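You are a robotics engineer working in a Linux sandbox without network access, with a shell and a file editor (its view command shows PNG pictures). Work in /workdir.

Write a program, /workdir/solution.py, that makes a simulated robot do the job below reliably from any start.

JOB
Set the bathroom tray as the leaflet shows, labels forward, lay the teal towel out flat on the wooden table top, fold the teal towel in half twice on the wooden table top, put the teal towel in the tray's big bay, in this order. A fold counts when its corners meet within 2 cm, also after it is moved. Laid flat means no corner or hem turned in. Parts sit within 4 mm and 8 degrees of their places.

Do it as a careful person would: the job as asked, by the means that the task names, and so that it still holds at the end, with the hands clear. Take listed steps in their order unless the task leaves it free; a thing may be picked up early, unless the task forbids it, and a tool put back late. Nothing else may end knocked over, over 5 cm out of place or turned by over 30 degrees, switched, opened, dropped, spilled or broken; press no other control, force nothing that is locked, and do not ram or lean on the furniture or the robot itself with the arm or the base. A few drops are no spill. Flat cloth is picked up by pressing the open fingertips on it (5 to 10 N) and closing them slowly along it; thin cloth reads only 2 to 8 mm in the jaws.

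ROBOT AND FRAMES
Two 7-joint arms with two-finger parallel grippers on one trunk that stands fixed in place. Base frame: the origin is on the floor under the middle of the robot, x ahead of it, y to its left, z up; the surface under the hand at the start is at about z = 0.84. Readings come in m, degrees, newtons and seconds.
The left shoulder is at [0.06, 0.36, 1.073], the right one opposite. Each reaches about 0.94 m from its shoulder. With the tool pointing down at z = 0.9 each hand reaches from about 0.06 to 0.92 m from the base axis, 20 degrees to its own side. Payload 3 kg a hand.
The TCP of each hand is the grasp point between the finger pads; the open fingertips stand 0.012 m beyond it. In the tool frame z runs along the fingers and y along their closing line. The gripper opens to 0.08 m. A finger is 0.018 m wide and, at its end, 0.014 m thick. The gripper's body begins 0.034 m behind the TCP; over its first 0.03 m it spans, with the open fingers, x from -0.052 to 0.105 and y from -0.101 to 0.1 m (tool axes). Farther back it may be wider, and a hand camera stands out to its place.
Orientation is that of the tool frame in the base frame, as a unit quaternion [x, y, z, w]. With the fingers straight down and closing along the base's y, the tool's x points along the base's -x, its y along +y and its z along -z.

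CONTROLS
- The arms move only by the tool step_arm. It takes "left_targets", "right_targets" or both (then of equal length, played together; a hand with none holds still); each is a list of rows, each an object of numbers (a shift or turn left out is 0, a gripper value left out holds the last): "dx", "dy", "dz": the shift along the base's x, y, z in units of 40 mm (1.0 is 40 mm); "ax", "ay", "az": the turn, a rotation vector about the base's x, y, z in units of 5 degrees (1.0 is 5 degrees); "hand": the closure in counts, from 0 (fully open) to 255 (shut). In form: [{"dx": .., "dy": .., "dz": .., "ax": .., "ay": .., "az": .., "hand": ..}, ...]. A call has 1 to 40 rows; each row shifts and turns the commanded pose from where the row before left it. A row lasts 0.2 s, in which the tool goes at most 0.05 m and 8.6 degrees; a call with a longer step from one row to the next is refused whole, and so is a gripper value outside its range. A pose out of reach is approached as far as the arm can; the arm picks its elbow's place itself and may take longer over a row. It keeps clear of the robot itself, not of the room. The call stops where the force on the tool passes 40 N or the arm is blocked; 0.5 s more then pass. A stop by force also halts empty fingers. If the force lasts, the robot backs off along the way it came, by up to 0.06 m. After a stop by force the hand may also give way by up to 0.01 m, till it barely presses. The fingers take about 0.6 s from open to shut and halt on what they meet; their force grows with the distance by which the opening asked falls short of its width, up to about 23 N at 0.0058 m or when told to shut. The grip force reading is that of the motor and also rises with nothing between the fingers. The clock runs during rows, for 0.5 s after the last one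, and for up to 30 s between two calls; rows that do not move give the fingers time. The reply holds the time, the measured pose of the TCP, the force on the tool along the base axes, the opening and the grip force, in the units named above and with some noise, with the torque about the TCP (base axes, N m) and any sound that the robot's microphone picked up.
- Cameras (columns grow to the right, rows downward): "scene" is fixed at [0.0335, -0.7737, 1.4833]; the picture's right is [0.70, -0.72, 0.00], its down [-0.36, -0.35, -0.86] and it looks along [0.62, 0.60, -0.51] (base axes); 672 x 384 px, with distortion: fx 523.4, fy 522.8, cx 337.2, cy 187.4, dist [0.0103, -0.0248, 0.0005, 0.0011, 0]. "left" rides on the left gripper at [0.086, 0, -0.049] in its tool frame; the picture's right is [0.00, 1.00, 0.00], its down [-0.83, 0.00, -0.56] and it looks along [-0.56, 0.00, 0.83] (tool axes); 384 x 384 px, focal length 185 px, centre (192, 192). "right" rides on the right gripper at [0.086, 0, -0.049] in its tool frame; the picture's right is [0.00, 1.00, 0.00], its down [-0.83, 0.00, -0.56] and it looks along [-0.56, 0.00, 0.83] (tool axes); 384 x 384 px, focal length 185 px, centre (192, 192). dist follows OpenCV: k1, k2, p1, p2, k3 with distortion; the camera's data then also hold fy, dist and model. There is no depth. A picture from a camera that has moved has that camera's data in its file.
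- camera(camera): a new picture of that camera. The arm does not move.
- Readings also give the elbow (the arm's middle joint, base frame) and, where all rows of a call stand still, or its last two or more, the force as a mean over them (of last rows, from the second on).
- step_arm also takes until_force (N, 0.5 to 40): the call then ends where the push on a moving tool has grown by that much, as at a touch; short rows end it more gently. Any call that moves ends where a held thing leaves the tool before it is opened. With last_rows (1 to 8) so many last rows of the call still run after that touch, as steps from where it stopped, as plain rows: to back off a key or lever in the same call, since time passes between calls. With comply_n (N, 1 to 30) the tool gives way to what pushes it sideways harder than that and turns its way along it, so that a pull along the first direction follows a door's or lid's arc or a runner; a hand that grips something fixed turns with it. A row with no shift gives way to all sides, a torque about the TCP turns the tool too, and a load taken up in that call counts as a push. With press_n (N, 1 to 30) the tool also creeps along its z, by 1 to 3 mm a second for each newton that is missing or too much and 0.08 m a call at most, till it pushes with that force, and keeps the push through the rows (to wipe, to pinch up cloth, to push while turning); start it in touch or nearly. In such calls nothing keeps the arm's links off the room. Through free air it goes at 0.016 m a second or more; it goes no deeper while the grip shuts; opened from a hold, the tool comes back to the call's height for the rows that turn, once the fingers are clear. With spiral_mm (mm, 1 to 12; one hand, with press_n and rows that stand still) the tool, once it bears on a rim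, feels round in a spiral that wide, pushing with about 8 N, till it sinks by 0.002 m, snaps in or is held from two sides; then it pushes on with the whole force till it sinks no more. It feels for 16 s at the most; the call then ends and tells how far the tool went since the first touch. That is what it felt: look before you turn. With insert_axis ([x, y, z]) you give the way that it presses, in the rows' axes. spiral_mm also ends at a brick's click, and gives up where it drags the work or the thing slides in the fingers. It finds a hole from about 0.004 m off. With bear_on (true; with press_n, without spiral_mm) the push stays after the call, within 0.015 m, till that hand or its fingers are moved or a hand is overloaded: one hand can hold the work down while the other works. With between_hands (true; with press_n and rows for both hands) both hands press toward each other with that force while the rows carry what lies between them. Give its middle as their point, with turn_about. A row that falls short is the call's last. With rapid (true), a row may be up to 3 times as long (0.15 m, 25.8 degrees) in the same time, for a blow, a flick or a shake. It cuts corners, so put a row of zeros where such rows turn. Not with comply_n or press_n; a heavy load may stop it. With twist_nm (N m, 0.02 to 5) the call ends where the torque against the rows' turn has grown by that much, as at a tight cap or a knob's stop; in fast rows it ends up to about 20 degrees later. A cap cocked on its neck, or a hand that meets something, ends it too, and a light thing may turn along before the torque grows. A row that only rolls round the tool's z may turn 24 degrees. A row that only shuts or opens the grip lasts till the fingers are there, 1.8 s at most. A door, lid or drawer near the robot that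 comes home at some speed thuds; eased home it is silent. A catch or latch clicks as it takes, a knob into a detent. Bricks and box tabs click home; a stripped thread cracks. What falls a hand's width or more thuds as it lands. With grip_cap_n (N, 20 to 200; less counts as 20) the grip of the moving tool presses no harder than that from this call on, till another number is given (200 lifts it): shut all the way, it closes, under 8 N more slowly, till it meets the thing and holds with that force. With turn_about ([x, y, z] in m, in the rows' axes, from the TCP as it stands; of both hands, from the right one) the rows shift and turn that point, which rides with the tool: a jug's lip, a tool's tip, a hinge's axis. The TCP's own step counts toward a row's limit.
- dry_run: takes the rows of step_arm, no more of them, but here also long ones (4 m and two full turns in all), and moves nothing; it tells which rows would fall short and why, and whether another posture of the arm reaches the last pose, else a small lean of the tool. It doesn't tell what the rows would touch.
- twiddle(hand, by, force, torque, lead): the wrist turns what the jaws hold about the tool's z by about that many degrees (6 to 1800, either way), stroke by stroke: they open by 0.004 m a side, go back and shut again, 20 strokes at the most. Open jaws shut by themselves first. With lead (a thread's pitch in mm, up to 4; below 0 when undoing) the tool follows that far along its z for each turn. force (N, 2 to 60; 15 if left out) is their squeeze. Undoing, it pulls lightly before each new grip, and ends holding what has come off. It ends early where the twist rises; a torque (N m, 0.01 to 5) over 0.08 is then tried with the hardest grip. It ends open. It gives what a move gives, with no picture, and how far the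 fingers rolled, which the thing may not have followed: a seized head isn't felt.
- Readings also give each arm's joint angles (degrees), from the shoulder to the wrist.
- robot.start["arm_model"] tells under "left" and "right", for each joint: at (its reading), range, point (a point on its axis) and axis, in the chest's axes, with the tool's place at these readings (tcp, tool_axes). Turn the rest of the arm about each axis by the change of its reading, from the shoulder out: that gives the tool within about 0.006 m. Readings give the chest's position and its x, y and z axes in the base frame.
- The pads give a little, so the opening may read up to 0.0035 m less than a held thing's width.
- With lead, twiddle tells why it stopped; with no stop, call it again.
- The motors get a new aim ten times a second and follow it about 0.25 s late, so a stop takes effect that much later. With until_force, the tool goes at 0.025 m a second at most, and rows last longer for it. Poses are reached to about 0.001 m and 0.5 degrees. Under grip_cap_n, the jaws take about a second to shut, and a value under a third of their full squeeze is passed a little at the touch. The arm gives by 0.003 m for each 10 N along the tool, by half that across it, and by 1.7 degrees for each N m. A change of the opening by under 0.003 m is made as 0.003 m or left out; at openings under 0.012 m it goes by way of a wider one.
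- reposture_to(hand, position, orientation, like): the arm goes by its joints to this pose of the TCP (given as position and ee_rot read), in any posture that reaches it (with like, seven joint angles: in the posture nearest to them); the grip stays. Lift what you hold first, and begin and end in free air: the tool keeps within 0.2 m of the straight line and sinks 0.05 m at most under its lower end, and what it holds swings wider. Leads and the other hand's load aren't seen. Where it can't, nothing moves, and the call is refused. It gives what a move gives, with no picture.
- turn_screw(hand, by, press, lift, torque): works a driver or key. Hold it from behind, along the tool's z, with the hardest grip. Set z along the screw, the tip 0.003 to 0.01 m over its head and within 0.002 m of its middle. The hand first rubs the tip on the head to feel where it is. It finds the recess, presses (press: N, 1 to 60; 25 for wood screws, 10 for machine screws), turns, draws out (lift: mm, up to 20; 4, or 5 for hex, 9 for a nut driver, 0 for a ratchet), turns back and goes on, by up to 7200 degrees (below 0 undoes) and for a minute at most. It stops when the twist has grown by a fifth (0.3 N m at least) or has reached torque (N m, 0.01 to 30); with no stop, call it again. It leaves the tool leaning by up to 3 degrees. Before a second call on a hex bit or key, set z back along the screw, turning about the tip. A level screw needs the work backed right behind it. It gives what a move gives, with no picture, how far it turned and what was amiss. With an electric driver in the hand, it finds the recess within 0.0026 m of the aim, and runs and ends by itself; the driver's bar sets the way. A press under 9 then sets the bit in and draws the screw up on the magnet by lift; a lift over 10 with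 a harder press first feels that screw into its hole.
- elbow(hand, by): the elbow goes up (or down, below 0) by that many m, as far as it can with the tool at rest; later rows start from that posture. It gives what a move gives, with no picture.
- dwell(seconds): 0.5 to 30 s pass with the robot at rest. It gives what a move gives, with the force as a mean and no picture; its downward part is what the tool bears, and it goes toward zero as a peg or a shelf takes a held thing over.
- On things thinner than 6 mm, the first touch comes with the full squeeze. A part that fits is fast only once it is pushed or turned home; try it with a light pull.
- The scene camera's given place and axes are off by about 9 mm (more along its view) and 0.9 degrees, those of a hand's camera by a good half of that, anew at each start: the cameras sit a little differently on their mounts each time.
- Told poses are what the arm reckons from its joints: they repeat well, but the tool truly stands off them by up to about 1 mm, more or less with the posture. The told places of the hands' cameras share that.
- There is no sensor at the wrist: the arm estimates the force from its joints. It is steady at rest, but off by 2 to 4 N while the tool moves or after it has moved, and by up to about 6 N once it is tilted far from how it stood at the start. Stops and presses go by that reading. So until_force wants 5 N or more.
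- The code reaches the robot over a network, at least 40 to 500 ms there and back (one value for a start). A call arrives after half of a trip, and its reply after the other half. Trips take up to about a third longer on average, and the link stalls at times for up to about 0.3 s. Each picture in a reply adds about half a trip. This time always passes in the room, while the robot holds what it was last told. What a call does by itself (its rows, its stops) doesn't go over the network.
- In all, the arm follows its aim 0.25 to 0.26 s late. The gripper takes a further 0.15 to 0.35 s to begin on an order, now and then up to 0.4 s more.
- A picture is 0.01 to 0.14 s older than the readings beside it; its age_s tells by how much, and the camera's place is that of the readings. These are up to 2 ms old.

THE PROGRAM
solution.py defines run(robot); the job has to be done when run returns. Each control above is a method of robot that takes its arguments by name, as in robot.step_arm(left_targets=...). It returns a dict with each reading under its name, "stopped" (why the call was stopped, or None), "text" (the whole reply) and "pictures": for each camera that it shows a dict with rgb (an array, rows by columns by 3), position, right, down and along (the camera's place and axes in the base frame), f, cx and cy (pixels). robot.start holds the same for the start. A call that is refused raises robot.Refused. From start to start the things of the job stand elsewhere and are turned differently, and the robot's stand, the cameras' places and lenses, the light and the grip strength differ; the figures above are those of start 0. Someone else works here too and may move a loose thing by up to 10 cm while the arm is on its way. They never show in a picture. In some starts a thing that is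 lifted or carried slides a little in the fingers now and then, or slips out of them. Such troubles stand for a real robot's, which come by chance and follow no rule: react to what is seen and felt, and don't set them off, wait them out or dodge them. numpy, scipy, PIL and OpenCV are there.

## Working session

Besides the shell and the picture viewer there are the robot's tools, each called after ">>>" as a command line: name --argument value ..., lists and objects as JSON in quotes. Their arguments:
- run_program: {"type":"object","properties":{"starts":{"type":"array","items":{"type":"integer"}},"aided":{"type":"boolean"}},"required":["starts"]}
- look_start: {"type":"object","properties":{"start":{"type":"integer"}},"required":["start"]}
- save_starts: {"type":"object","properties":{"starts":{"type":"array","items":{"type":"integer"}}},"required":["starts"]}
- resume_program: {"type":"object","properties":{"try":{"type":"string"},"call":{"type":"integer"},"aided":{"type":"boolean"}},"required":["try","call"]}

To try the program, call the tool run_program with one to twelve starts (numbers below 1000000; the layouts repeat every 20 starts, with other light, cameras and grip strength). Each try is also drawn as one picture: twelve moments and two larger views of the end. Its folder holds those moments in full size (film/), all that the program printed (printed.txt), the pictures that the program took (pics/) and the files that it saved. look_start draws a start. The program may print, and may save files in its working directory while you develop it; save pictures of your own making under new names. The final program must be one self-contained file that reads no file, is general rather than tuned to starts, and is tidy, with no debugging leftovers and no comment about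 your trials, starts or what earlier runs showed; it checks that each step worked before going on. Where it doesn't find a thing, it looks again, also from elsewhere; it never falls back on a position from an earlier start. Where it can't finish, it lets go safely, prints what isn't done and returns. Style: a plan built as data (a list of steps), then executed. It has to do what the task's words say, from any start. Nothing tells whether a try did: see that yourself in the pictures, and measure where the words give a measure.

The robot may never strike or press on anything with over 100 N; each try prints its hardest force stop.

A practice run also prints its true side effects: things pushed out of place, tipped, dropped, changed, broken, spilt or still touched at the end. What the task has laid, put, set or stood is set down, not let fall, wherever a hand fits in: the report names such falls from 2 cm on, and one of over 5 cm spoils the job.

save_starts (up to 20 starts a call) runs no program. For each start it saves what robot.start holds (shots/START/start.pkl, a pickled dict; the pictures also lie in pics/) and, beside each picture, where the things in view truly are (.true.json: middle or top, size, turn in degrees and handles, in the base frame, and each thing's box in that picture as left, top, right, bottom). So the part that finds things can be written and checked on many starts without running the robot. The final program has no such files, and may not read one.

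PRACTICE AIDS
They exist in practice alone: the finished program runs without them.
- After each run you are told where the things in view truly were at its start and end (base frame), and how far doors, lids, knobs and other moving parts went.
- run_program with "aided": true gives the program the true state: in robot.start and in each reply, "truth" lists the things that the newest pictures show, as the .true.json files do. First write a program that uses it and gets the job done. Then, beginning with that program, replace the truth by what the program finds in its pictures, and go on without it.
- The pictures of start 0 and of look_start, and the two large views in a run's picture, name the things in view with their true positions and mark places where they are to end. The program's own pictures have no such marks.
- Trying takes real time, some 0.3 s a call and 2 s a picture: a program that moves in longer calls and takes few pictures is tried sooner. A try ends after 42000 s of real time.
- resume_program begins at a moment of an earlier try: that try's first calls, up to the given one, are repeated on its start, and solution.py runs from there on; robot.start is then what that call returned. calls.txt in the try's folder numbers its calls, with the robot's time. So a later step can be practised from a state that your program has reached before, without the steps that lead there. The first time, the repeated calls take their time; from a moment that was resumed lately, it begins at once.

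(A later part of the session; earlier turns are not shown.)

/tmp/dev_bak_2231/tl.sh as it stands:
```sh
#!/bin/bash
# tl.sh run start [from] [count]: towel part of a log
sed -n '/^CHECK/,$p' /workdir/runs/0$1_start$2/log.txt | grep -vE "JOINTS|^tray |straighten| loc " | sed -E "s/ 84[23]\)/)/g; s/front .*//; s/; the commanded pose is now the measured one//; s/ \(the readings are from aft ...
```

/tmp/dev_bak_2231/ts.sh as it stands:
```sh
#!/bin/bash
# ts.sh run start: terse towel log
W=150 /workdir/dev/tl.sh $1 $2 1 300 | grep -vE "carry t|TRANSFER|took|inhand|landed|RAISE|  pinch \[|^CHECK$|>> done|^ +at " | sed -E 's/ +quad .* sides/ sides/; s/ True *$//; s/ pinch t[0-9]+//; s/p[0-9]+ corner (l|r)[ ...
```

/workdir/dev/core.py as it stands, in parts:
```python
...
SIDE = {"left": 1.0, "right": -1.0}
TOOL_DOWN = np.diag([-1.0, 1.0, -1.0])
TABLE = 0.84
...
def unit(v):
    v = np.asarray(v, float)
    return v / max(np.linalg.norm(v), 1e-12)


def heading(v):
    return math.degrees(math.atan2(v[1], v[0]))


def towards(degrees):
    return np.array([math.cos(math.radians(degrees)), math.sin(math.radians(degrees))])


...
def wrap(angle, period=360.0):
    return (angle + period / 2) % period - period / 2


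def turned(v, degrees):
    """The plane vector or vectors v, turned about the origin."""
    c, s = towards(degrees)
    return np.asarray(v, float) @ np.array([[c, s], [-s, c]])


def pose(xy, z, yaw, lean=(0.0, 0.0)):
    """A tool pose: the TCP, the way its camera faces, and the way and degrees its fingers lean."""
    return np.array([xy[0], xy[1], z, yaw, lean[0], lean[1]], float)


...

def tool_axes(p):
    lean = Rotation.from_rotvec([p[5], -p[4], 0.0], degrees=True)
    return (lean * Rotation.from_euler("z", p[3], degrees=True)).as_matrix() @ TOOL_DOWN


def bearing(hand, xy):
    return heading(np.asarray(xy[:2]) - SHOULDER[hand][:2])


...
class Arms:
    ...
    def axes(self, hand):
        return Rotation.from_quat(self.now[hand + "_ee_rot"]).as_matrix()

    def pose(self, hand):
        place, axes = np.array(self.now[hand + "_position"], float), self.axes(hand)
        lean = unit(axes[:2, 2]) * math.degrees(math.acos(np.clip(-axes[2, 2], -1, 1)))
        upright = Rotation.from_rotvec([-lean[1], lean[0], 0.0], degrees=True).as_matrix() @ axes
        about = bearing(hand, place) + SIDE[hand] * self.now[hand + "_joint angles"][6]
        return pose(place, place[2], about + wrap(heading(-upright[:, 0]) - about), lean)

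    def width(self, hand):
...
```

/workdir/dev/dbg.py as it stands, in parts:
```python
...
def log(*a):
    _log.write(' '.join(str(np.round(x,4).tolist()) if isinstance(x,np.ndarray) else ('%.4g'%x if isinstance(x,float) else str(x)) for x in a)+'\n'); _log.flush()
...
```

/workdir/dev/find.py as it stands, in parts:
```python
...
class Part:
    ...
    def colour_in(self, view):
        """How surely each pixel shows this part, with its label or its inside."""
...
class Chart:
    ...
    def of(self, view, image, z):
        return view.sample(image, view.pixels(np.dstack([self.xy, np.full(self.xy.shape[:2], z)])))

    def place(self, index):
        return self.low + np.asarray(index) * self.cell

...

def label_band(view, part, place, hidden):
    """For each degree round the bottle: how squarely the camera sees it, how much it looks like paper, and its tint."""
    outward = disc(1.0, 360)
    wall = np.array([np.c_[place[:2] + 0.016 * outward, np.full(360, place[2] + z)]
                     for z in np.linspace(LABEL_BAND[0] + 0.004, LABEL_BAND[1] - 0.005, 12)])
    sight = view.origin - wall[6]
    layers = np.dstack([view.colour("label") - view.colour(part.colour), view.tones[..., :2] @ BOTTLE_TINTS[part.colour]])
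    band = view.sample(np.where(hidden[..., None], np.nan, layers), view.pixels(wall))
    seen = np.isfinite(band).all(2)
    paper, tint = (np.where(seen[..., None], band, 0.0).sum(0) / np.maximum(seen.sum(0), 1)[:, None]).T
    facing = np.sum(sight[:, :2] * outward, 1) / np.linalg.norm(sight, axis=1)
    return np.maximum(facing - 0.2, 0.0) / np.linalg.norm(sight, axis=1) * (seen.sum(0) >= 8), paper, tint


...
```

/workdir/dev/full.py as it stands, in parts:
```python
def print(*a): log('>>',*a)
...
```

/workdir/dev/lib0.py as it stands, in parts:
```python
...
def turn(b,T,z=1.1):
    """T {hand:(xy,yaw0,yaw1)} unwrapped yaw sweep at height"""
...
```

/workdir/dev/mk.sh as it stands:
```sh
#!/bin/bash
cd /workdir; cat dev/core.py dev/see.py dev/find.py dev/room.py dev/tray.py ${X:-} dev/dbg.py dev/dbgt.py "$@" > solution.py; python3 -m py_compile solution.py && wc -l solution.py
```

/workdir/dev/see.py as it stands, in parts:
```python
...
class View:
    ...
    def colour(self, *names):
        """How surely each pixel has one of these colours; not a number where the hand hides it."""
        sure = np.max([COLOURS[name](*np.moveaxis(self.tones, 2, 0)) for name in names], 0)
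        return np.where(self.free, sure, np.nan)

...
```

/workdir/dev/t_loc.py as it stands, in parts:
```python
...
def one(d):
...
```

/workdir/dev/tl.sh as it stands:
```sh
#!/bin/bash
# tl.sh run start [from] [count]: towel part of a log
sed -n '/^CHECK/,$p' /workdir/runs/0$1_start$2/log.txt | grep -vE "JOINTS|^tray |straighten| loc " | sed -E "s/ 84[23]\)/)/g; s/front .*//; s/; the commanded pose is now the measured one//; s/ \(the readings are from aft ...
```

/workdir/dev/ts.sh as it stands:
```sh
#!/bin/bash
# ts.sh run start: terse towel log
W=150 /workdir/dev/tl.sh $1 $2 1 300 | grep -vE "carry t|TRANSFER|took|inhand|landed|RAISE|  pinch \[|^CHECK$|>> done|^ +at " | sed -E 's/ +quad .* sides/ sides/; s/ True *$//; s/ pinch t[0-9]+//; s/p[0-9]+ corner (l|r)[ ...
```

```bash
cd /workdir; for s in 616; do echo == $s; grep -vE "JOINTS|^tray |straighten| loc .*\)( -?[0-9]+)?$|took|RAISE" runs/035_start$s/log.txt | cut -c1-150 | head -70; done; cat dev/pv.py; python3 dev/pv.py 1 4 35:607:15 35:603:15
```

```text
== 616
>> done: find the tray and its parts
t32 TRANSFER left orange bottle cost 1.1 yaw 32->0 lean 0 to (26 98 6)
  landed [0.0, 0.0] 0
t57 TRANSFER left pink bottle cost 0.4 yaw -23->-45 lean 0 to (90 -190 0)
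  landed [0.0, 0.0] -0.1
t77 TRANSFER left mug cost 0.3 yaw -45->-45 lean 0 to (-90 -190 0)
   NOTE ['stopped in row 10 (left hand): the held thing left the tool; the commanded pose is now the measured one'] w 0.0055 0.08
>> setback: set the orange bottle: stopped in row 10 (left hand): the held thing left the tool; the commanded pose is now the measured one
   at [365, -229, 950, -45, 0, 0] [340, -500, 1180, 10, 0, 0] 0.0055 0.08
 p19 loc mug NOT FOUND
 p19 loc mug NOT FOUND
>> setback: set the orange bottle: the mug was not found
   at [484, -99, 1099, -185, 0, 0] [340, -500, 1180, 10, 0, 0] 0.08 0.08
 p24 loc mug NOT FOUND
 p24 loc mug (5 8 3) TILT68
 p24 loc mug cover NOT FOUND
t115 TRANSFER left green bottle cost 1.5 yaw -174->30 lean 0 to (-90 -190 0)
  landed [0.0, 0.0] -0.2
t145 TRANSFER right orange bottle cost 3.6 yaw 88->90 lean 50 to (110 98 6)
  landed [0.0, 0.0] 0.2
>> done: set the orange bottle
t169 TRANSFER left green bottle cost 0.8 yaw 7->-15 lean 0 to (26 98 6)
   NOTE ['stopped in row 4 (left hand): the held thing left the tool; the commanded pose is now the measured one'] w 0 0.08
>> setback: set the green bottle: stopped in row 4 (left hand): the held thing left the tool; the commanded pose is now the measured one
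   at [358, -218, 984, 6, 0, 0] [340, -500, 1180, 10, 0, 0] 0 0.08
 p35 loc mug NOT FOUND
 p35 loc mug (0 -1 1) TILT64
 p35 loc mug cover NOT FOUND
t201 TRANSFER left green bottle cost 0.8 yaw 8->-15 lean 0 to (26 98 6)
  landed [0.0, 0.0] -0.4
t225 TRANSFER left green bottle cost 2.0 yaw 18->15 lean 25 to (68 98 6)
  landed [0.0, 0.0] 0.2
>> done: set the green bottle
t246 TRANSFER left pink bottle cost 0.6 yaw -18->-15 lean 0 to (26 98 6)
  landed [0.0, 0.0] -0.6
>> done: set the pink bottle
t273 TRANSFER right soap dish cost 1.7 yaw 170->90 lean 0 to (-104 98 22)
  landed [0.0, 0.0] -0.5
>> done: set the soap dish
 p48 loc mug NOT FOUND
 p52 loc mug NOT FOUND
 p52 loc mug (-9 16 6) TILT73
 p53 loc mug NOT FOUND
 p57 loc mug (-10 16 6) TILT73
t317 TRANSFER left mug cost 0.3 yaw -105->-105 lean 0 to (-30 -100 6)
>> setback: set the soap: the mug is not in the fingers
   at [373, -127, 922, -105, 0, 0] [339, -500, 1180, 10, 0, 0] 0 0.0796
 p62 loc mug (-9 17 6) TILT74
 p63 loc mug NOT FOUND
 p67 loc mug (-9 16 6) TILT74
t352 TRANSFER left mug cost 0.3 yaw -105->-105 lean 0 to (-30 -100 6)
>> setback: set the soap: the mug is not in the fingers
   at [373, -128, 922, -105, 0, 0] [339, -500, 1180, 10, 0, 0] 0 0.0796
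 p72 loc mug NOT FOUND
 p72 loc mug NOT FOUND
>> setback: set the soap: the mug was not found
   at [484, -99, 1100, -185, 0, 0] [339, -500, 1180, 10, 0, 0] 0.0796 0.0796
 p77 loc mug NOT FOUND
 p77 loc mug NOT FOUND
>> setback: set the soap: the mug was not found
   at [483, -99, 1100, -185, 0, 0] [339, -500, 1180, 10, 0, 0] 0.0796 0.0796
 p82 loc mug NOT FOUND
 p82 loc mug NOT FOUND
>> setback: set the soap: the mug was not found
   at [484, -98, 1101, -185, 0, 0] [339, -500, 1180, 10, 0, 0] 0.0796 0.0796
 p87 loc mug NOT FOUND
 p87 loc mug NOT FOUND
>> setback while clearing the hands: the mug was not found
>> not done: set the soap, set the mug, set the mug cover, check the tray, lay the towel flat, fold the towel once, fold the towel again, put the towe
END real 2125
"""pv.py scale cols run:start:n ... -> v/a.png"""
import sys,pickle,cv2,numpy as np
ims=[]
for a in sys.argv[3:]:
    r,s,ns=a.split(':')
    for n in ns.split(','):
        im=pickle.load(open('/workdir/runs/0%s_start%s/p%03d.pkl'%(r,s,int(n)),'rb'))['rgb'][:,:,::-1].copy(); im=cv2.resize(im,None,fx=float(sys.argv[1]),fy=float(sys.argv[1])); cv2.putText(im,'%s p%s'%(s,n),(3,12),0,.45,(0,0,255),1); ims.append(im)
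c=int(sys.argv[2]); ims+=[0*ims[0]]*(-len(ims)%c); cv2.imwrite('/workdir/v/a.png',np.vstack([np.hstack(ims[i:i+c]) for i in range(0,len(ims),c)]))
```

```bash
cd /workdir; grep -vE "JOINTS|^tray |straighten| loc .*\)( -?[0-9]+)?$|took|RAISE|landed" runs/035_start608/log.txt | sed '/^CHECK/q' | cut -c1-130; dev/ts.sh 35 608 | cut -c1-600
```

```text
>> done: find the tray and its parts
t34 TRANSFER left orange bottle cost 0.9 yaw 47->15 lean 0 to (26 98 6)
t58 TRANSFER left green bottle cost 1.0 yaw 52->-60 lean 0 to (90 -100 6)
   NOTE ['stopped in row 4 (left hand): the held thing left the tool; the commanded pose is now the measured one'] w 0 0.08
>> setback: set the orange bottle: stopped in row 4 (left hand): the held thing left the tool; the commanded pose is now the measu
   at [500, 42, 971, 39, 0, 0] [339, -499, 1180, 10, 0, 0] 0 0.08
t84 TRANSFER left green bottle cost 1.1 yaw 53->-60 lean 0 to (90 -100 6)
t106 TRANSFER left pink bottle cost 0.4 yaw -54->-75 lean 0 to (90 -190 0)
   NOTE ['stopped in row 7 (left hand): the held thing left the tool; the commanded pose is now the measured one'] w 0 0.08
>> setback: set the orange bottle: stopped in row 7 (left hand): the held thing left the tool; the commanded pose is now the measu
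   at [498, -40, 969, -67, 0, 0] [340, -499, 1180, 10, 0, 0] 0 0.08
 p25 loc pink bottle NOT FOUND
t133 TRANSFER left pink bottle cost 0.5 yaw -75->-90 lean 0 to (60 -190 0)
t161 TRANSFER right orange bottle cost 4.9 yaw 107->105 lean 50 to (110 98 6)
>> done: set the orange bottle
t185 TRANSFER left green bottle cost 0.6 yaw 39->45 lean 0 to (26 98 6)
t206 TRANSFER left green bottle cost 2.1 yaw 21->15 lean 25 to (68 98 6)
>> done: set the green bottle
t227 TRANSFER left pink bottle cost 0.6 yaw -16->-15 lean 0 to (26 98 6)
>> done: set the pink bottle
t252 TRANSFER left mug cost 0.0 yaw -75->-75 lean 0 to (90 10 6)
t273 TRANSFER right soap dish cost 2.4 yaw -10->90 lean 0 to (-104 98 22)
>> done: set the soap dish
t291 TRANSFER right soap cost 1.2 yaw 78->90 lean 0 to (-104 98 33)
>> done: set the soap
t306 TRANSFER right mug cost 0.3 yaw 90->135 lean 0 to (-28 98 6)
>> done: set the mug
t325 TRANSFER right mug cover cost 0.6 yaw 90->90 lean 0 to (-79 -88 6)
t336 TRANSFER right mug cover cost 0.6 yaw 135->135 lean 0 to (-28 98 76)
>> done: set the mug cover
CHECK t374/1999 (-1 1 0) 1 (-1 1 0) 0 (-1 0 0) 0 (-3 0 0) (-1 1 0) 0 (0 0 0) 0 (-2 1 1)
CHECK t374/1999 (-1 1 0) 1 (-1 1 0) 0 (-1 0 0) 0 (-3 0 0) (-1 1 0) 0 (0 0 0) 0 (-2 1 1)| p56 look t375 (541 -248) (467 -322) (289 -302) (469 -499) 0.35| sides (201 199 118 267) bow 56 area 391| p57 tip (0 0) true(-1 4)| p58 tip (2 -1) true(0 0)| held 0.0047 0.004
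DRAG_OPEN r (-32 16) 1.1 true(4 31)| p60 tip (9 -6) true(12 25)| held 0.0047
HANG_AND_LAY NOTE ['left hand : row 14 (row 14: the arm would meet the other arm; short by 0.004 m and 1.0 degrees)'] w 0.0047 0.0043|!! the hands fell short with the towel
LET_GO NOTE ['left hand : row 1 (row 1: the arm would meet the other arm; short by 0.04 m and 0.0 degrees)'] w 0.0502 0.0043
TRAIL p62 look t427 (462 -407) (409 -601 861) (485 -216 844) (370 -213) 0.49| sides (454 1 389 194) bow 55 area 581| NOTE ['left hand : row 9 (row 9: the arm would meet the other arm; short by 0.005 m and 1.0 degrees)'] w 0.0471 0.0468|!! the left hand fell short of its goal
LET_GO p64 look t436 (462 -407) (409 -601 861) (485 -216 844) (370 -213) 0.49| sides (455 2 389 194) bow 55 area 582
TOW held 0.0065
TRAIL p65 look t464 (571 -414 844) (398 -592 864) (514 -224 844) (370 -190) 0.53| sides (462 256 280 104) bow 50 area 625| p66 tip (0 0) true(-53 59)| p67 tip (1 0) true(-1 2)| NOTE ['stopped in row 4 (left hand): the held thing left the tool'] w 0.0109 0.0105|!! stopped in row 4 (left hand): the held thing left the tool
LET_GO p69 look t477 (573 -414 844) (385 -588 864) (516 -221) (384 -186) 0.54| sides (453 258 196 194) bow 72 area 624| p70 tip (4 -1) true(4 -1)| p71 tip (2 -1) true(-1 0)| held 0.0043 0.004
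DRAG_OPEN!! the towel was not found
LET_GOTRAIL| p74 look t524 (586 -320) (594 -247 849) (348 -146) (380 -148) 0.47| sides (91 345 175 351) bow 39 area 538
TOW held 0.0084
TRAIL p75 look t548 (401 -188 845) (422 -390) (443 -540 863) (435 -367 868) 0.42| sides (392 73 350 107) bow 60 area 498| p76 tip (0 1) true(1 3)|!! the towel's corner is not where it should be
LET_GO p79 look t558 (401 -188 845) (422 -390) (443 -540 863) (435 -367 868) 0.42| sides (393 73 351 105) bow 61 area 499| p80 tip (0 1) true(1 3)|!! the towel's corner is not where it should be
LET_GO p83 look t568 (401 -188 845) (422 -390) (443 -540 863) (435 -367 868) 0.42| sides (393 73 351 106) bow 61 area 500
TOW held 0.0084
TRAIL p84 look t590 (437 -117 845) (402 -285 852) (435 -531 858) (391 -311 899) 0.47| sides (429 38 411 107) bow 59 area 545| p85 tip (0 0) true(91 -55)| p86 tip (5 10) true(-18 -34)| held 0.0065 0.0037
HANG_AND_LAY stretch False 0.38| p87 look t625 (520 -92 870) (502 -215) (558 -497 870) (327 -427) 0.67| sides (410 279 421 118) bow 35 area 813| p88 tip (-1 1) true(0 1)| p89 tip (0 0) true(23 -48)| held 0 0.0047|!! the left hand does not hold all that it should of the towel
LET_GO p92 look t650 (529 -100 862) (496 -233) (560 -592) (321 -423) 0.73| sides (402 292 441 131) bow 43 area 873| NOTE ['left hand : row 13 (row 13: the arm would meet the other arm; short by 0.007 m and 0.0 degrees)'] w 0.0471 0.0471|!! the left hand fell short of its goal
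LET_GO p94 look t660 (529 -100 862) (496 -233) (560 -592) (321 -423) 0.73| sides (402 292 438 130) bow 42 area 873|>> not done: lay the towel flat, fold the towel once, fold the towel again, put the towel in the bay|END real 4968|
```

```bash
cd /workdir; sed -n '/^CHECK/,$p' runs/035_start608/log.txt | grep -E "^ +at |pinch \[|NOTE" | cut -c1-140 | head -24; python3 dev/pv.py 0.8 5 35:608:59,60,62,65,74,75,84,87,92 35:603:15; ls runs/035_start608 | grep -v pkl | head -30; sed -n 1,3p runs/035_start608/calls.txt | cut -c1-200
```

```text
  pinch [320, -315, 856, -7, -5, 1] [458, -475, 857, 147, -15, 10]
  pinch [497, -140, 855, 17, 0, 0]
   NOTE ['left hand out of reach, approached as far as the arm can: row 14 (row 14: the arm would meet the other arm; short by 0.004 m and 1
   at [319, -154, 1029, -33, 0, -8] [468, -388, 1113, -57, 0, 0] 0.0047 0.0043
   NOTE ['left hand out of reach, approached as far as the arm can: row 1 (row 1: the arm would meet the other arm; short by 0.04 m and 0.0 
   NOTE ['left hand out of reach, approached as far as the arm can: row 9 (row 9: the arm would meet the other arm; short by 0.005 m and 1.0
   at [308, -174, 1027, 84, 0, 0] [458, -220, 1027, 165, -17, 5] 0.0471 0.0468
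  pinch [406, -568, 855, 57, 0, 0]
  pinch [333, -162, 855, 96, 0, 0] [487, -225, 857, 156, -16, 7]
   NOTE ['stopped in row 4 (left hand): the held thing left the tool; the commanded pose is now the measured one'] w 0.0109 0.0105
   at [335, -163, 862, 97, 1, 0] [487, -225, 858, 156, -16, 7] 0.0109 0.0105
  pinch [491, -222, 855, -26, 0, 0] [548, -404, 857, 127, -11, 14]
   at [223, -161, 865, 2, 0, -15] [542, -219, 1049, 45, 0, 0] 0.004 0.0797
  pinch [318, -162, 855, 6, 0, 0]
   at [414, -212, 916, -37, 0, 0] [417, -574, 916, 77, 0, 0] 0.0468 0.0471
   at [414, -213, 915, -37, 0, 0] [418, -574, 916, 79, 0, 0] 0.0468 0.0471
  pinch [419, -574, 855, 79, 0, 0]
  pinch [516, -199, 855, -87, 0, 0] [421, -533, 855, 60, 0, 0]
  pinch [354, -426, 861, -33, 9, -14] [560, -529, 857, 173, -18, 2]
   at [354, -426, 859, -33, 9, -14] [560, -529, 857, 173, -18, 2] 0 0.0047
   NOTE ['left hand out of reach, approached as far as the arm can: row 13 (row 13: the arm would meet the other arm; short by 0.007 m and 0
   at [347, -427, 982, -42, 9, -14] [544, -570, 972, 158, -17, 7] 0.0471 0.0471
calls.txt
film
film.png
log.txt
pics
printed.txt
s13_fail.png
s21_fail.png
s61_fail.png
s63_fail.png
s68_fail.png
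s73_fail.png
s78_fail.png
s82_fail.png
s90_fail.png
s93_fail.png
solution.py
1 1.3 s step_arm
2 3.3 s step_arm
3 3.4 s camera
```

View /workdir/v/a.png

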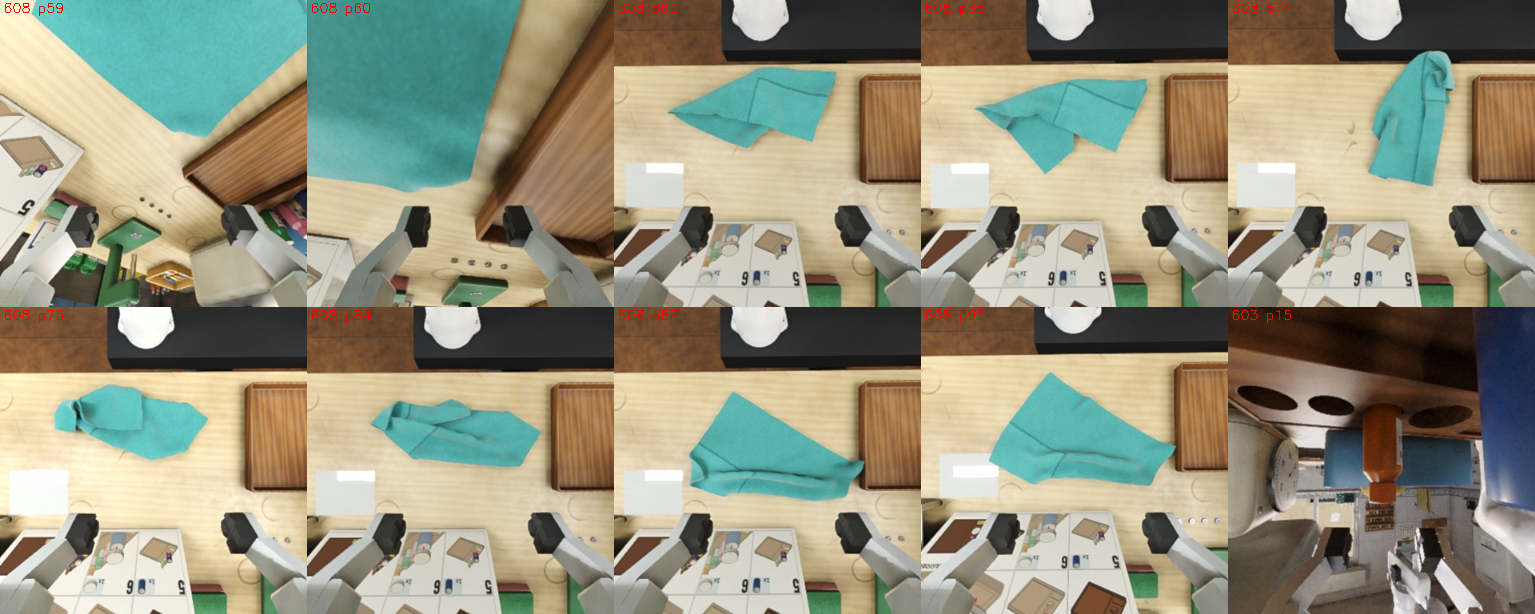

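```bash
cd /workdir; ls runs/035_start608/film; grep -n "" runs/035_start608/calls.txt | sed -n '222,250p' | cut -d: -f2 | tr '\n' ';'; grep -E "straighten" runs/035_start608/log.txt | cut -c1-200; python3 - <<'E'
import cv2,numpy as np
a=cv2.imread('runs/035_start608/s61_fail.png'); b=cv2.imread('runs/035_start616/s18_fail.png') if 0 else None
import glob
fs=sorted(glob.glob('runs/035_start616/s*_fail.png')); print(fs)
b=cv2.imread(fs[1])
cv2.imwrite('v/b.png',np.hstack([a,b]))
E
python3 dev/pv.py 1 4 35:616:21,22,23,24
```

```text
00_0s.png
01_45s.png
02_68s.png
03_110s.png
04_140s.png
05_200s.png
06_252s.png
07_351s.png
08_432s.png
09_552s.png
10_625s.png
11_662s.png
222 368.9 s camera;223 373.5 s step_arm;224 375.1 s step_arm;225 375.2 s camera;226 380.3 s step_arm;227 380.3 s camera;228 380.5 s camera;229 381.9 s step_arm;230 386.6 s step_arm;231 391.0 s step_arm;232 392.4 s step_arm;233 397.4 s step_arm;234 398.8 s step_arm;235 400.1 s step_arm;236 401.8 s step_arm;237 401.9 s camera;238 403.6 s step_arm;239 403.6 s camera;240 404.8 s step_arm;241 407.8 s step_arm;242 411.2 s step_arm;243 411.2 s camera;244 412.9 s step_arm;245 413.6 s step_arm;246 420.8 s step_arm;247 422.1 s step_arm;248 423.3 s step_arm;249 424.7 s step_arm;250 427.4 s step_arm;  straighten left [-122.1, 81.5, 138.5, 136.7, -45.3, 113.5, 18.4] [-26.1, -44.9, -0.5, 142.2, -0.1, 83.2, -36.2]
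  straighten right [-133.1, 72.7, 139.3, 138.5, -40.1, 104.8, 10.2] [-25.9, -45.4, -0.4, 142.7, -0.2, 82.6, -36.1]
['runs/035_start616/s15_fail.png', 'runs/035_start616/s20_fail.png', 'runs/035_start616/s31_fail.png', 'runs/035_start616/s58_fail.png', 'runs/035_start616/s68_fail.png', 'runs/035_start616/s73_fail.png', 'runs/035_start616/s78_fail.png', 'runs/035_start616/s83_fail.png']
```

View /workdir/v/b.png

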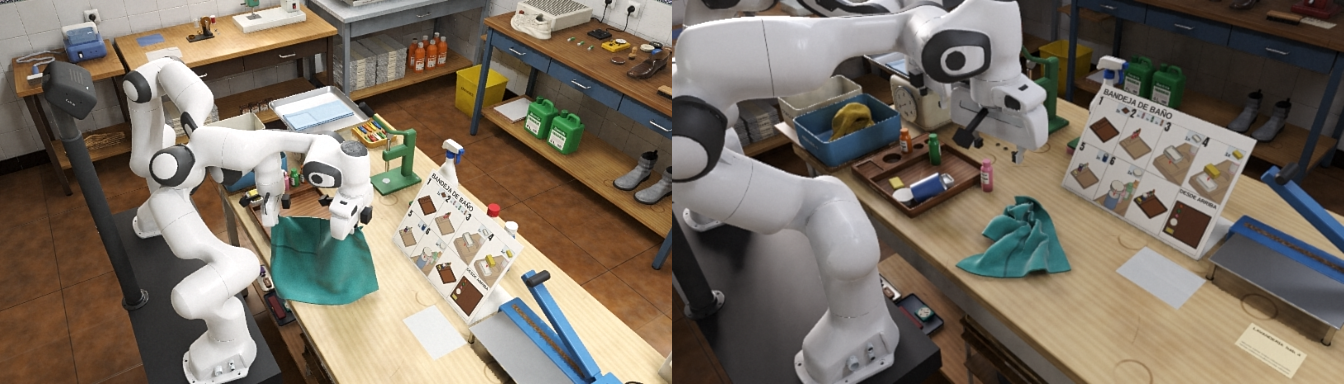

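View /workdir/v/a.png

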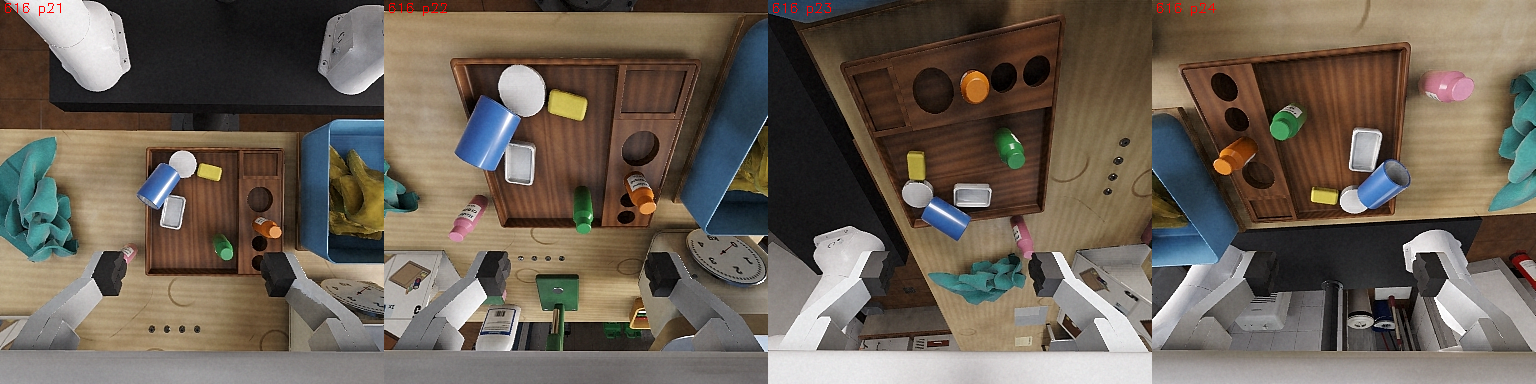

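```bash
cd /workdir; python3 - <<'E'
import glob,re
for f in sorted(glob.glob('runs/0[23]*/log.txt')):
    L=open(f).read().split('\nCHECK')[0].split('\n'); n=0; ev=[]; last=''
    for l in L:
        if 'TRANSFER' in l: n+=1; last=' '.join(l.split()[3:5]).replace(' cost','')
        if 'NOTE' in l and 'left the tool' in l: ev.append('DROP#%d %s'%(n,last))
        if 'TILT' in l and 'inhand' in l: ev.append('slide#%d %s'%(n,last))
    if n>2: print(f.split('/')[1],n,ev)
E
cat dev/see.py
```

```text
021_start303 4 ['slide#2 orange bottle', 'DROP#4 orange bottle']
021_start307 9 ['slide#3 green bottle', 'slide#8 soap']
021_start313 6 ['slide#1 orange bottle', 'slide#5 pink bottle']
023_start300 11 ['slide#1 orange bottle', 'slide#4 green bottle', 'slide#8 soap']
023_start313 12 ['slide#1 orange bottle', 'slide#3 green bottle', 'slide#4 green bottle']
023_start401 11 ['slide#1 orange bottle', 'slide#2 orange bottle', 'slide#3 green bottle', 'slide#4 green bottle', 'slide#5 pink bottle']
023_start406 11 ['slide#2 green bottle', 'slide#3 orange bottle', 'slide#4 green bottle', 'slide#6 pink bottle', 'slide#8 soap', 'slide#9 mug']
023_start408 11 ['slide#3 green bottle', 'slide#5 pink bottle', 'slide#7 soap dish', 'slide#9 mug']
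023_start414 12 ['slide#1 orange bottle', 'slide#2 pink bottle', 'slide#3 orange bottle', 'slide#4 green bottle', 'DROP#5 green bottle', 'slide#6 green bottle', 'slide#7 pink bottle', 'slide#11 soap dish']
023_start416 21 ['slide#1 orange bottle', 'slide#2 pink bottle', 'slide#3 mug', 'slide#4 orange bottle', 'slide#6 green bottle', 'slide#7 green bottle', 'slide#8 pink bottle', 'slide#9 soap dish', 'slide#11 soap', 'slide#14 soap', 'slide#15 soap', 'slide#17 soap']
023_start418 12 ['slide#3 green bottle', 'slide#5 green bottle', 'slide#6 pink bottle', 'DROP#8 soap dish', 'slide#9 soap']
024_start48 4 ['slide#2 mug']
030_start507 3 ['slide#1 orange bottle', 'slide#2 orange bottle']
030_start510 14 ['slide#3 green bottle', 'slide#5 pink bottle', 'DROP#6 pink bottle', 'slide#14 pink bottle']
030_start514 12 ['slide#1 orange bottle', 'slide#2 pink bottle', 'slide#8 soap dish', 'slide#9 soap', 'DROP#10 mug']
030_start516 13 ['slide#1 orange bottle', 'slide#3 mug', 'slide#5 green bottle', 'slide#13 mug cover']
035_start603 4 []
035_start607 4 []
035_start608 15 ['DROP#2 green bottle', 'DROP#4 pink bottle']
035_start616 12 ['DROP#3 mug', 'DROP#6 green bottle']


def disc(radius, corners=32):
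    angles = np.arange(corners) * 2 * np.pi / corners
    return radius * np.c_[np.cos(angles), np.sin(angles)]


def slab(length, width, rounding=0.002):
    """The outline of a rectangle with rounded corners."""
    arc = turned(disc(rounding, 16), 11.25)
    return arc + np.sign(arc) * [length / 2 - rounding, width / 2 - rounding]


def solid(*levels):
    """The corners of a convex body that has these outlines at these heights."""
    return np.vstack([np.c_[outline, np.full(len(outline), z)] for outline, z in levels])


def placed(points, place):
    """The points of a thing that stands at this place: x, y, z and turn."""
    return np.c_[turned(points[:, :2], place[3]), points[:, 2]] + place[:3]


def ramp(values, low, high):
    return np.clip((values - low) / (high - low), 0.0, 1.0)


TABLE_TONES = np.array([0.12, -0.26, 5.15])

# How surely a pixel has a colour, by its redness, blueness and brightness against the table's wood.
COLOURS = {
    "orange": lambda red, blue, light: ramp(red, 0.08, 0.18) * np.maximum(
        ramp(blue, -0.35, -0.75) * ramp(light, -1.5, -1.0), ramp(blue, 0.05, -0.05) * ramp(light, -0.3, -0.1)),
    "green": lambda red, blue, light: ramp(red, -0.2, -0.55) * ramp(blue, 0.1, -0.05),
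    "pink": lambda red, blue, light: ramp(red - 0.25 * blue, -0.05, 0.08) * ramp(blue, 0.08, 0.26) * ramp(light, -1.7, -1.2),
    "blue": lambda red, blue, light: ramp(blue, 0.3, 0.55) * ramp(red, 0.2, 0.05),
    "yellow": lambda red, blue, light: ramp(blue + 3 * red, -0.12, -0.4) * ramp(red, -0.3, -0.15) * ramp(blue, -0.08, -0.25) * ramp(light, -1.3, -0.8),
    "white": lambda red, blue, light: ramp(blue - red, 0.1, 0.3) * ramp(abs(red + 0.08), 0.2, 0.1) * ramp(blue, 0.45, 0.35) * ramp(light, -0.9, -0.3),
    "label": lambda red, blue, light: ramp(blue, -0.02, 0.12) * ramp(abs(red + 0.05), 0.25, 0.12) * ramp(light, -1.9, -1.4),
    "teal": lambda red, blue, light: ramp(red, -0.15, -0.55) * ramp(blue, -0.15, 0.0) * ramp(blue, 0.5, 0.4),
    "wood": lambda red, blue, light: ramp(abs(red), 0.14, 0.08) * ramp(blue, 0.16, 0.1) * ramp(blue, -0.4, -0.3) * ramp(light, -1.1, -0.8),
    "brown": lambda red, blue, light: ramp(red + 0.4 * blue, 0.05, 0.18) * ramp(light, -0.1, -0.4),
}


class View:
    """A picture of a hand's camera, with the pose of that hand and the error of the camera's mount."""

    def __init__(self, picture, tcp, tool, opening, mount):
        self.rgb = picture["rgb"].astype(np.float32)
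        self.focal = picture["f"]
        self.centre = np.array([picture["cx"], picture["cy"]]) - 0.5
        self.told_origin = np.array(picture["position"], float)
        self.told_axes = np.array([picture["right"], picture["down"], picture["along"]], float).T
        self.tcp, self.tool = np.array(tcp, float), tool
        self.set_mount(mount)
        self.opening = opening
        self.free = ~self.hand_mask(opening)
        logs = np.log(cv2.GaussianBlur(self.rgb, (0, 0), 0.6) + 4.0)
        tones = np.dstack([logs[..., 0] - logs[..., 1], logs[..., 2] - logs[..., 1], logs[..., 1]])
        wood = self.free & np.all(np.abs(tones - TABLE_TONES) < [0.1, 0.16, 0.6], 2)
        table = np.median(tones[wood], 0) if wood.sum() > 2000 else TABLE_TONES
        gain = np.clip(TABLE_TONES[1] / table[1], 0.85, 1.4)
        self.tones = (tones - table) * [gain, gain, 1.0]
        smooth = np.where(self.free[..., None], cv2.GaussianBlur(np.sqrt(self.rgb), (0, 0), 0.6), np.float32("nan"))
        self.slopes = [cv2.Sobel(smooth, -1, *order, scale=1 / 8) for order in ((1, 0), (0, 1))]

    def colour(self, *names):
        """How surely each pixel has one of these colours; not a number where the hand hides it."""
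        sure = np.max([COLOURS[name](*np.moveaxis(self.tones, 2, 0)) for name in names], 0)
        return np.where(self.free, sure, np.nan)

    def set_mount(self, mount):
        self.origin = self.told_origin + self.told_axes @ mount[:3]
        self.axes = self.told_axes @ Rotation.from_rotvec(mount[3:]).as_matrix()

    def pixels(self, points):
        local = (points - self.origin) @ self.axes
        return self.centre + self.focal * local[..., :2] / np.maximum(local[..., 2:], 1e-3)

    def points(self, pixels, z):
        """Where the rays of these pixels meet the level z."""
        flat = (np.asarray(pixels, float) - self.centre) / self.focal
        rays = np.concatenate([flat, np.ones_like(flat[..., :1])], -1) @ self.axes.T
        return self.origin + rays * (z - self.origin[2]) / np.minimum(rays[..., 2:], -1e-3)

    def mask(self, *solids):
        covered = np.zeros(self.rgb.shape[:2], np.uint8)
        for corners in solids:
            hull = cv2.convexHull(np.clip(self.pixels(corners), -1e4, 1e4).astype(np.float32))
            cv2.fillConvexPoly(covered, np.round(hull * 16).astype(np.int32), 1, shift=4)
        return covered > 0

    def hand_mask(self, opening):
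        tip = slab(0.024, 0.021) + [0.0, opening / 2 + 0.007]
        root = slab(0.030, 0.026) + [0.0, opening / 2 + 0.020]
        fingers = [solid((tip, 0.014), (tip, -0.010)), solid((tip, 0.0), (root, -0.020), (root, -0.036))]
        parts = fingers + [f * [1, -1, 1] for f in fingers] + [solid((slab(0.05, 0.22), -0.030), (slab(0.05, 0.22), -0.07))]
        return self.mask(*(self.tcp + part @ self.tool.T for part in parts))

    def sample(self, image, pixels):
        """The image at these pixels; not a number outside it."""
        pixels = np.asarray(pixels, np.float32)
        return cv2.remap(image.astype(np.float32), pixels[..., 0], pixels[..., 1], cv2.INTER_LINEAR,
                         borderValue=(math.nan,) * 3)

    def outline(self, solids, spacing=3.0):
        """Points of the solids that lie on their joint silhouette, and its outward normals in the picture."""
        flats = [self.pixels(corners).astype(np.float32) for corners in solids]
        hulls = [cv2.convexHull(flat, returnPoints=False)[:, 0] for flat in flats]
        points, normals = [], []
        for corners, flat, hull in zip(solids, flats, hulls):
            sides = flat[np.roll(hull, -1)] - flat[hull]
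            lengths = np.maximum(np.linalg.norm(sides, axis=1), 1e-6)
            ends = np.cumsum(lengths)
            stops = np.linspace(0.0, ends[-1], int(np.clip(ends[-1] / spacing, 12, 300)), endpoint=False)
            k = np.searchsorted(ends, stops)
            share = (1.0 - (ends[k] - stops) / lengths[k])[:, None]
            near, far = hull[k], np.roll(hull, -1)[k]
            depth = np.maximum((corners - self.origin) @ self.axes[:, 2], 1e-3)[:, None]
            share = share * depth[near] / (share * depth[near] + (1 - share) * depth[far])
            spots = corners[near] * (1 - share) + corners[far] * share
            bare = np.ones(len(spots), bool)
            for other, other_hull in zip(flats, hulls):
                if other is not flat:
                    bare &= [cv2.pointPolygonTest(other[other_hull], tuple(p), True) < -1.0 for p in self.pixels(spots)]
            points.append(spots[bare])
            normals.append((sides[k][:, ::-1] * [1, -1] / lengths[k, None])[bare])
        return np.vstack(points), np.vstack(normals)

    def edges(self, image, points, normals, reach):
        """Near each point, the pixel where the image falls most steeply along the normal, and that fall."""
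        steps = np.arange(-reach - 1.5, reach + 1.6, 0.5)
        start = self.pixels(points)
        line = start[:, None] + steps[:, None] * normals[:, None]
        aside = normals[:, None, ::-1] * [1, -1]
        profile = sum(self.sample(image, line + k * aside) for k in (-1, 0, 1)) / 3
        fall = profile[:, :-4] - profile[:, 4:]
        seen = np.isfinite(fall).all(1)
        fall = np.nan_to_num(fall)
        best = np.argmax(fall[:, 1:-1] * (1.0 - 0.3 * (steps[3:-3] / reach) ** 2), 1) + 1
        before, peak, after = (fall[np.arange(len(best)), best + k] for k in (-1, 0, 1))
        nudge = np.clip(0.5 * (after - before) / np.maximum(2 * peak - before - after, 1e-6), -1, 1)
        return start + (steps[best + 2] + 0.5 * nudge)[:, None] * normals, np.where(seen, np.maximum(peak, 0.0), 0.0), seen
```

```bash
cd /workdir; cat dev/t_loc.py | head -40; python3 - <<'E'
def sub(f,a,b,n=1):
    s=open(f).read(); assert s.count(a)>=1,(f,a); assert n==0 or s.count(a)==n,(f,a,s.count(a)); open(f,'w').write(s.replace(a,b))
sub('dev/core.py','''def tool_axes(p):
    lean = Rotation.from_rotvec([p[5], -p[4], 0.0], degrees=True)
    return (lean * Rotation.from_euler("z", p[3], degrees=True)).as_matrix() @ TOOL_DOWN
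''','''def leaning(lean):
    """The turn that swings the lower end of an upright thing this way, by so many degrees."""
    return Rotation.from_rotvec([lean[1], -lean[0], 0.0], degrees=True).as_matrix()


def tool_axes(p):
    return leaning(p[4:]) @ Rotation.from_euler("z", p[3], degrees=True).as_matrix() @ TOOL_DOWN


def pose_of(place, axes, about):
    """The pose of a tool with these axes, with its yaw within half a turn of the given one."""
    lean = unit(axes[:2, 2]) * math.degrees(math.acos(np.clip(-axes[2, 2], -1, 1)))
    return pose(place, place[2], about + wrap(heading(leaning(-lean) @ -axes[:, 0]) - about), lean)
''')
sub('dev/core.py','''        place, axes = np.array(self.now[hand + "_position"], float), self.axes(hand)
        lean = unit(axes[:2, 2]) * math.degrees(math.acos(np.clip(-axes[2, 2], -1, 1)))
        upright = Rotation.from_rotvec([-lean[1], lean[0], 0.0], degrees=True).as_matrix() @ axes
        about = bearing(hand, place) + SIDE[hand] * self.now[hand + "_joint angles"][6]
        return pose(place, place[2], about + wrap(heading(-upright[:, 0]) - about), lean)
''','''        place = self.now[hand + "_position"]
        return pose_of(place, self.axes(hand), bearing(hand, place) + SIDE[hand] * self.now[hand + "_joint angles"][6])
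''')
sub('dev/see.py','''def placed(points, place):
    """The points of a thing that stands at this place: x, y, z and turn."""
    return np.c_[turned(points[:, :2], place[3]), points[:, 2]] + place[:3]
''','''def is_askew(place):
    return len(place) > 4


def placed(points, place):
    """The points of a thing that stands at this place: x, y, z, its turn and, if it is askew, its lean."""
    points = np.c_[turned(points[:, :2], place[3]), points[:, 2]]
    return (points @ leaning(place[4:]).T if is_askew(place) else points) + place[:3]
''')
sub('dev/find.py','''def label_band(''','''def fit_askew(views, part, chart, hidden):
    """The place and lean at which the part's silhouettes best cover its colour, and the share of them that has it."""
    images = [np.where(mask, np.nan, part.colour_in(view)) for view, mask in zip(views, hidden)]
    gains = [np.nan_to_num(2.0 * image - 1.0) for image in images]
    heights = TABLE + np.arange(0.01, 0.06, 0.008)
    body = ndimage.gaussian_filter([np.mean([np.nan_to_num(chart.of(view, np.where(mask, np.nan, view.colour(part.colour)), z), nan=0.3)
                                             for view, mask in zip(views, hidden)], 0) for z in heights], (0, 5, 5))
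    level, *index = np.unravel_index(body.argmax(), body.shape)
    middle = np.r_[chart.place(index), heights[level]]
    weights = [(np.linalg.norm(view.origin - middle) / view.focal) ** 2 / (part.size[0] * max(part.size[1:]) * len(views)) for view in views]

    def place_at(x):
        return np.r_[x[:3] - leaning(x[4:])[:, 2] * part.height / 2, x[3:]]

    def cover(x):
        solids = part.solids(place_at(x))
        return sum(weight * gain[view.mask(*solids)].sum() for view, gain, weight in zip(views, gains, weights))

    def climb(x, scales):
        steps, best = np.diag([0.001, 0.001, 0.001, 2.0 * (part.kind == "bar"), 2.0, 2.0]), cover(x)
        for scale, step in itertools.product(scales, np.vstack([steps, -steps])):
            while (score := cover(x + scale * step)) > best:
                x, best = x + scale * step, score
        return best, *x

    tilts = (0.0, 50.0, 90.0) if part.height > 0.05 else (0.0,)
    starts = {(angle * (part.kind == "bar"), *(tilt * towards(angle))) for tilt in tilts for angle in range(0, 360, 45)}
    rough = sorted(climb(np.r_[middle, start], (8, 4)) for start in starts)[-3:]
    best = max(climb(np.array(x[1:]), (4, 2, 2, 1, 1, 0.5)) for x in rough)
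    return place_at(np.array(best[1:])), best[0]


def label_band(''')
E
ls runs/035_start616/*.pkl | wc -l
```

```text
exec(open('/workdir/dev/t_label.py').read().split("if __name__")[0])
log=lambda *a:0
import builtins; print=builtins.print
def one(d):
    L=[l for l in open(d+'/log.txt')]; E={}; out=[]
    rng=np.random.default_rng(1)
    for l in L:
        m=re.match(r' p(\d+) loc (.*?) (\(|NOT)',l)
        if not m: continue
        n=int(m[1]); part=[q for q in PARTS if q.name==m[2]][0]
        v,p=loadp(d+'/p%03d.pkl'%n)
        if p['caller']!='confirm': continue
        T=TraySetter(None,None); T.tray=T.first_tray=np.r_[TR['wooden bathroom tray']['centre'][:2],TABLE,TR['wooden bathroom tray']['yaw']+90]
        T.places={q:tplace(q) for q in PARTS if np.isfinite(tplace(q)[0])}
        if part not in T.places: continue
        t=T.places[part].copy(); T.fitted=lambda *a:0
        lean=math.degrees(math.acos(min(1,-v.tool[2,2])))
        ok=T.locate([v],part,t+[*rng.normal(0,.001,2),0,0],.012 if lean<15 else .003)
        e=T.places[part]-t
        if not ok or np.linalg.norm(e[:2])>0.0022: out.append('%s p%d %s %s %s'%(d[-3:],n,part.name,mm(e[:3]) if ok else 'NO','strip' if T.is_on_strip(t) else ''))
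        if ok and not(part.kind=='bottle' and T.is_on_strip(t)): E.setdefault(part.name,[]).append(np.linalg.norm(e[:2]))
    return E,out
import multiprocessing as mp
A={}
for E,out in mp.Pool(2).map(one,sorted(glob.glob('/workdir/runs/0%s_*'%sys.argv[1]))):
    for k in E: A.setdefault(k,[]).extend(E[k])
    for o in out: print(o)
for k,e in A.items(): e=np.array(e)*1e3; print(k,len(e),'median %.1f max %.1f'%(np.median(e),e.max()))
79
```

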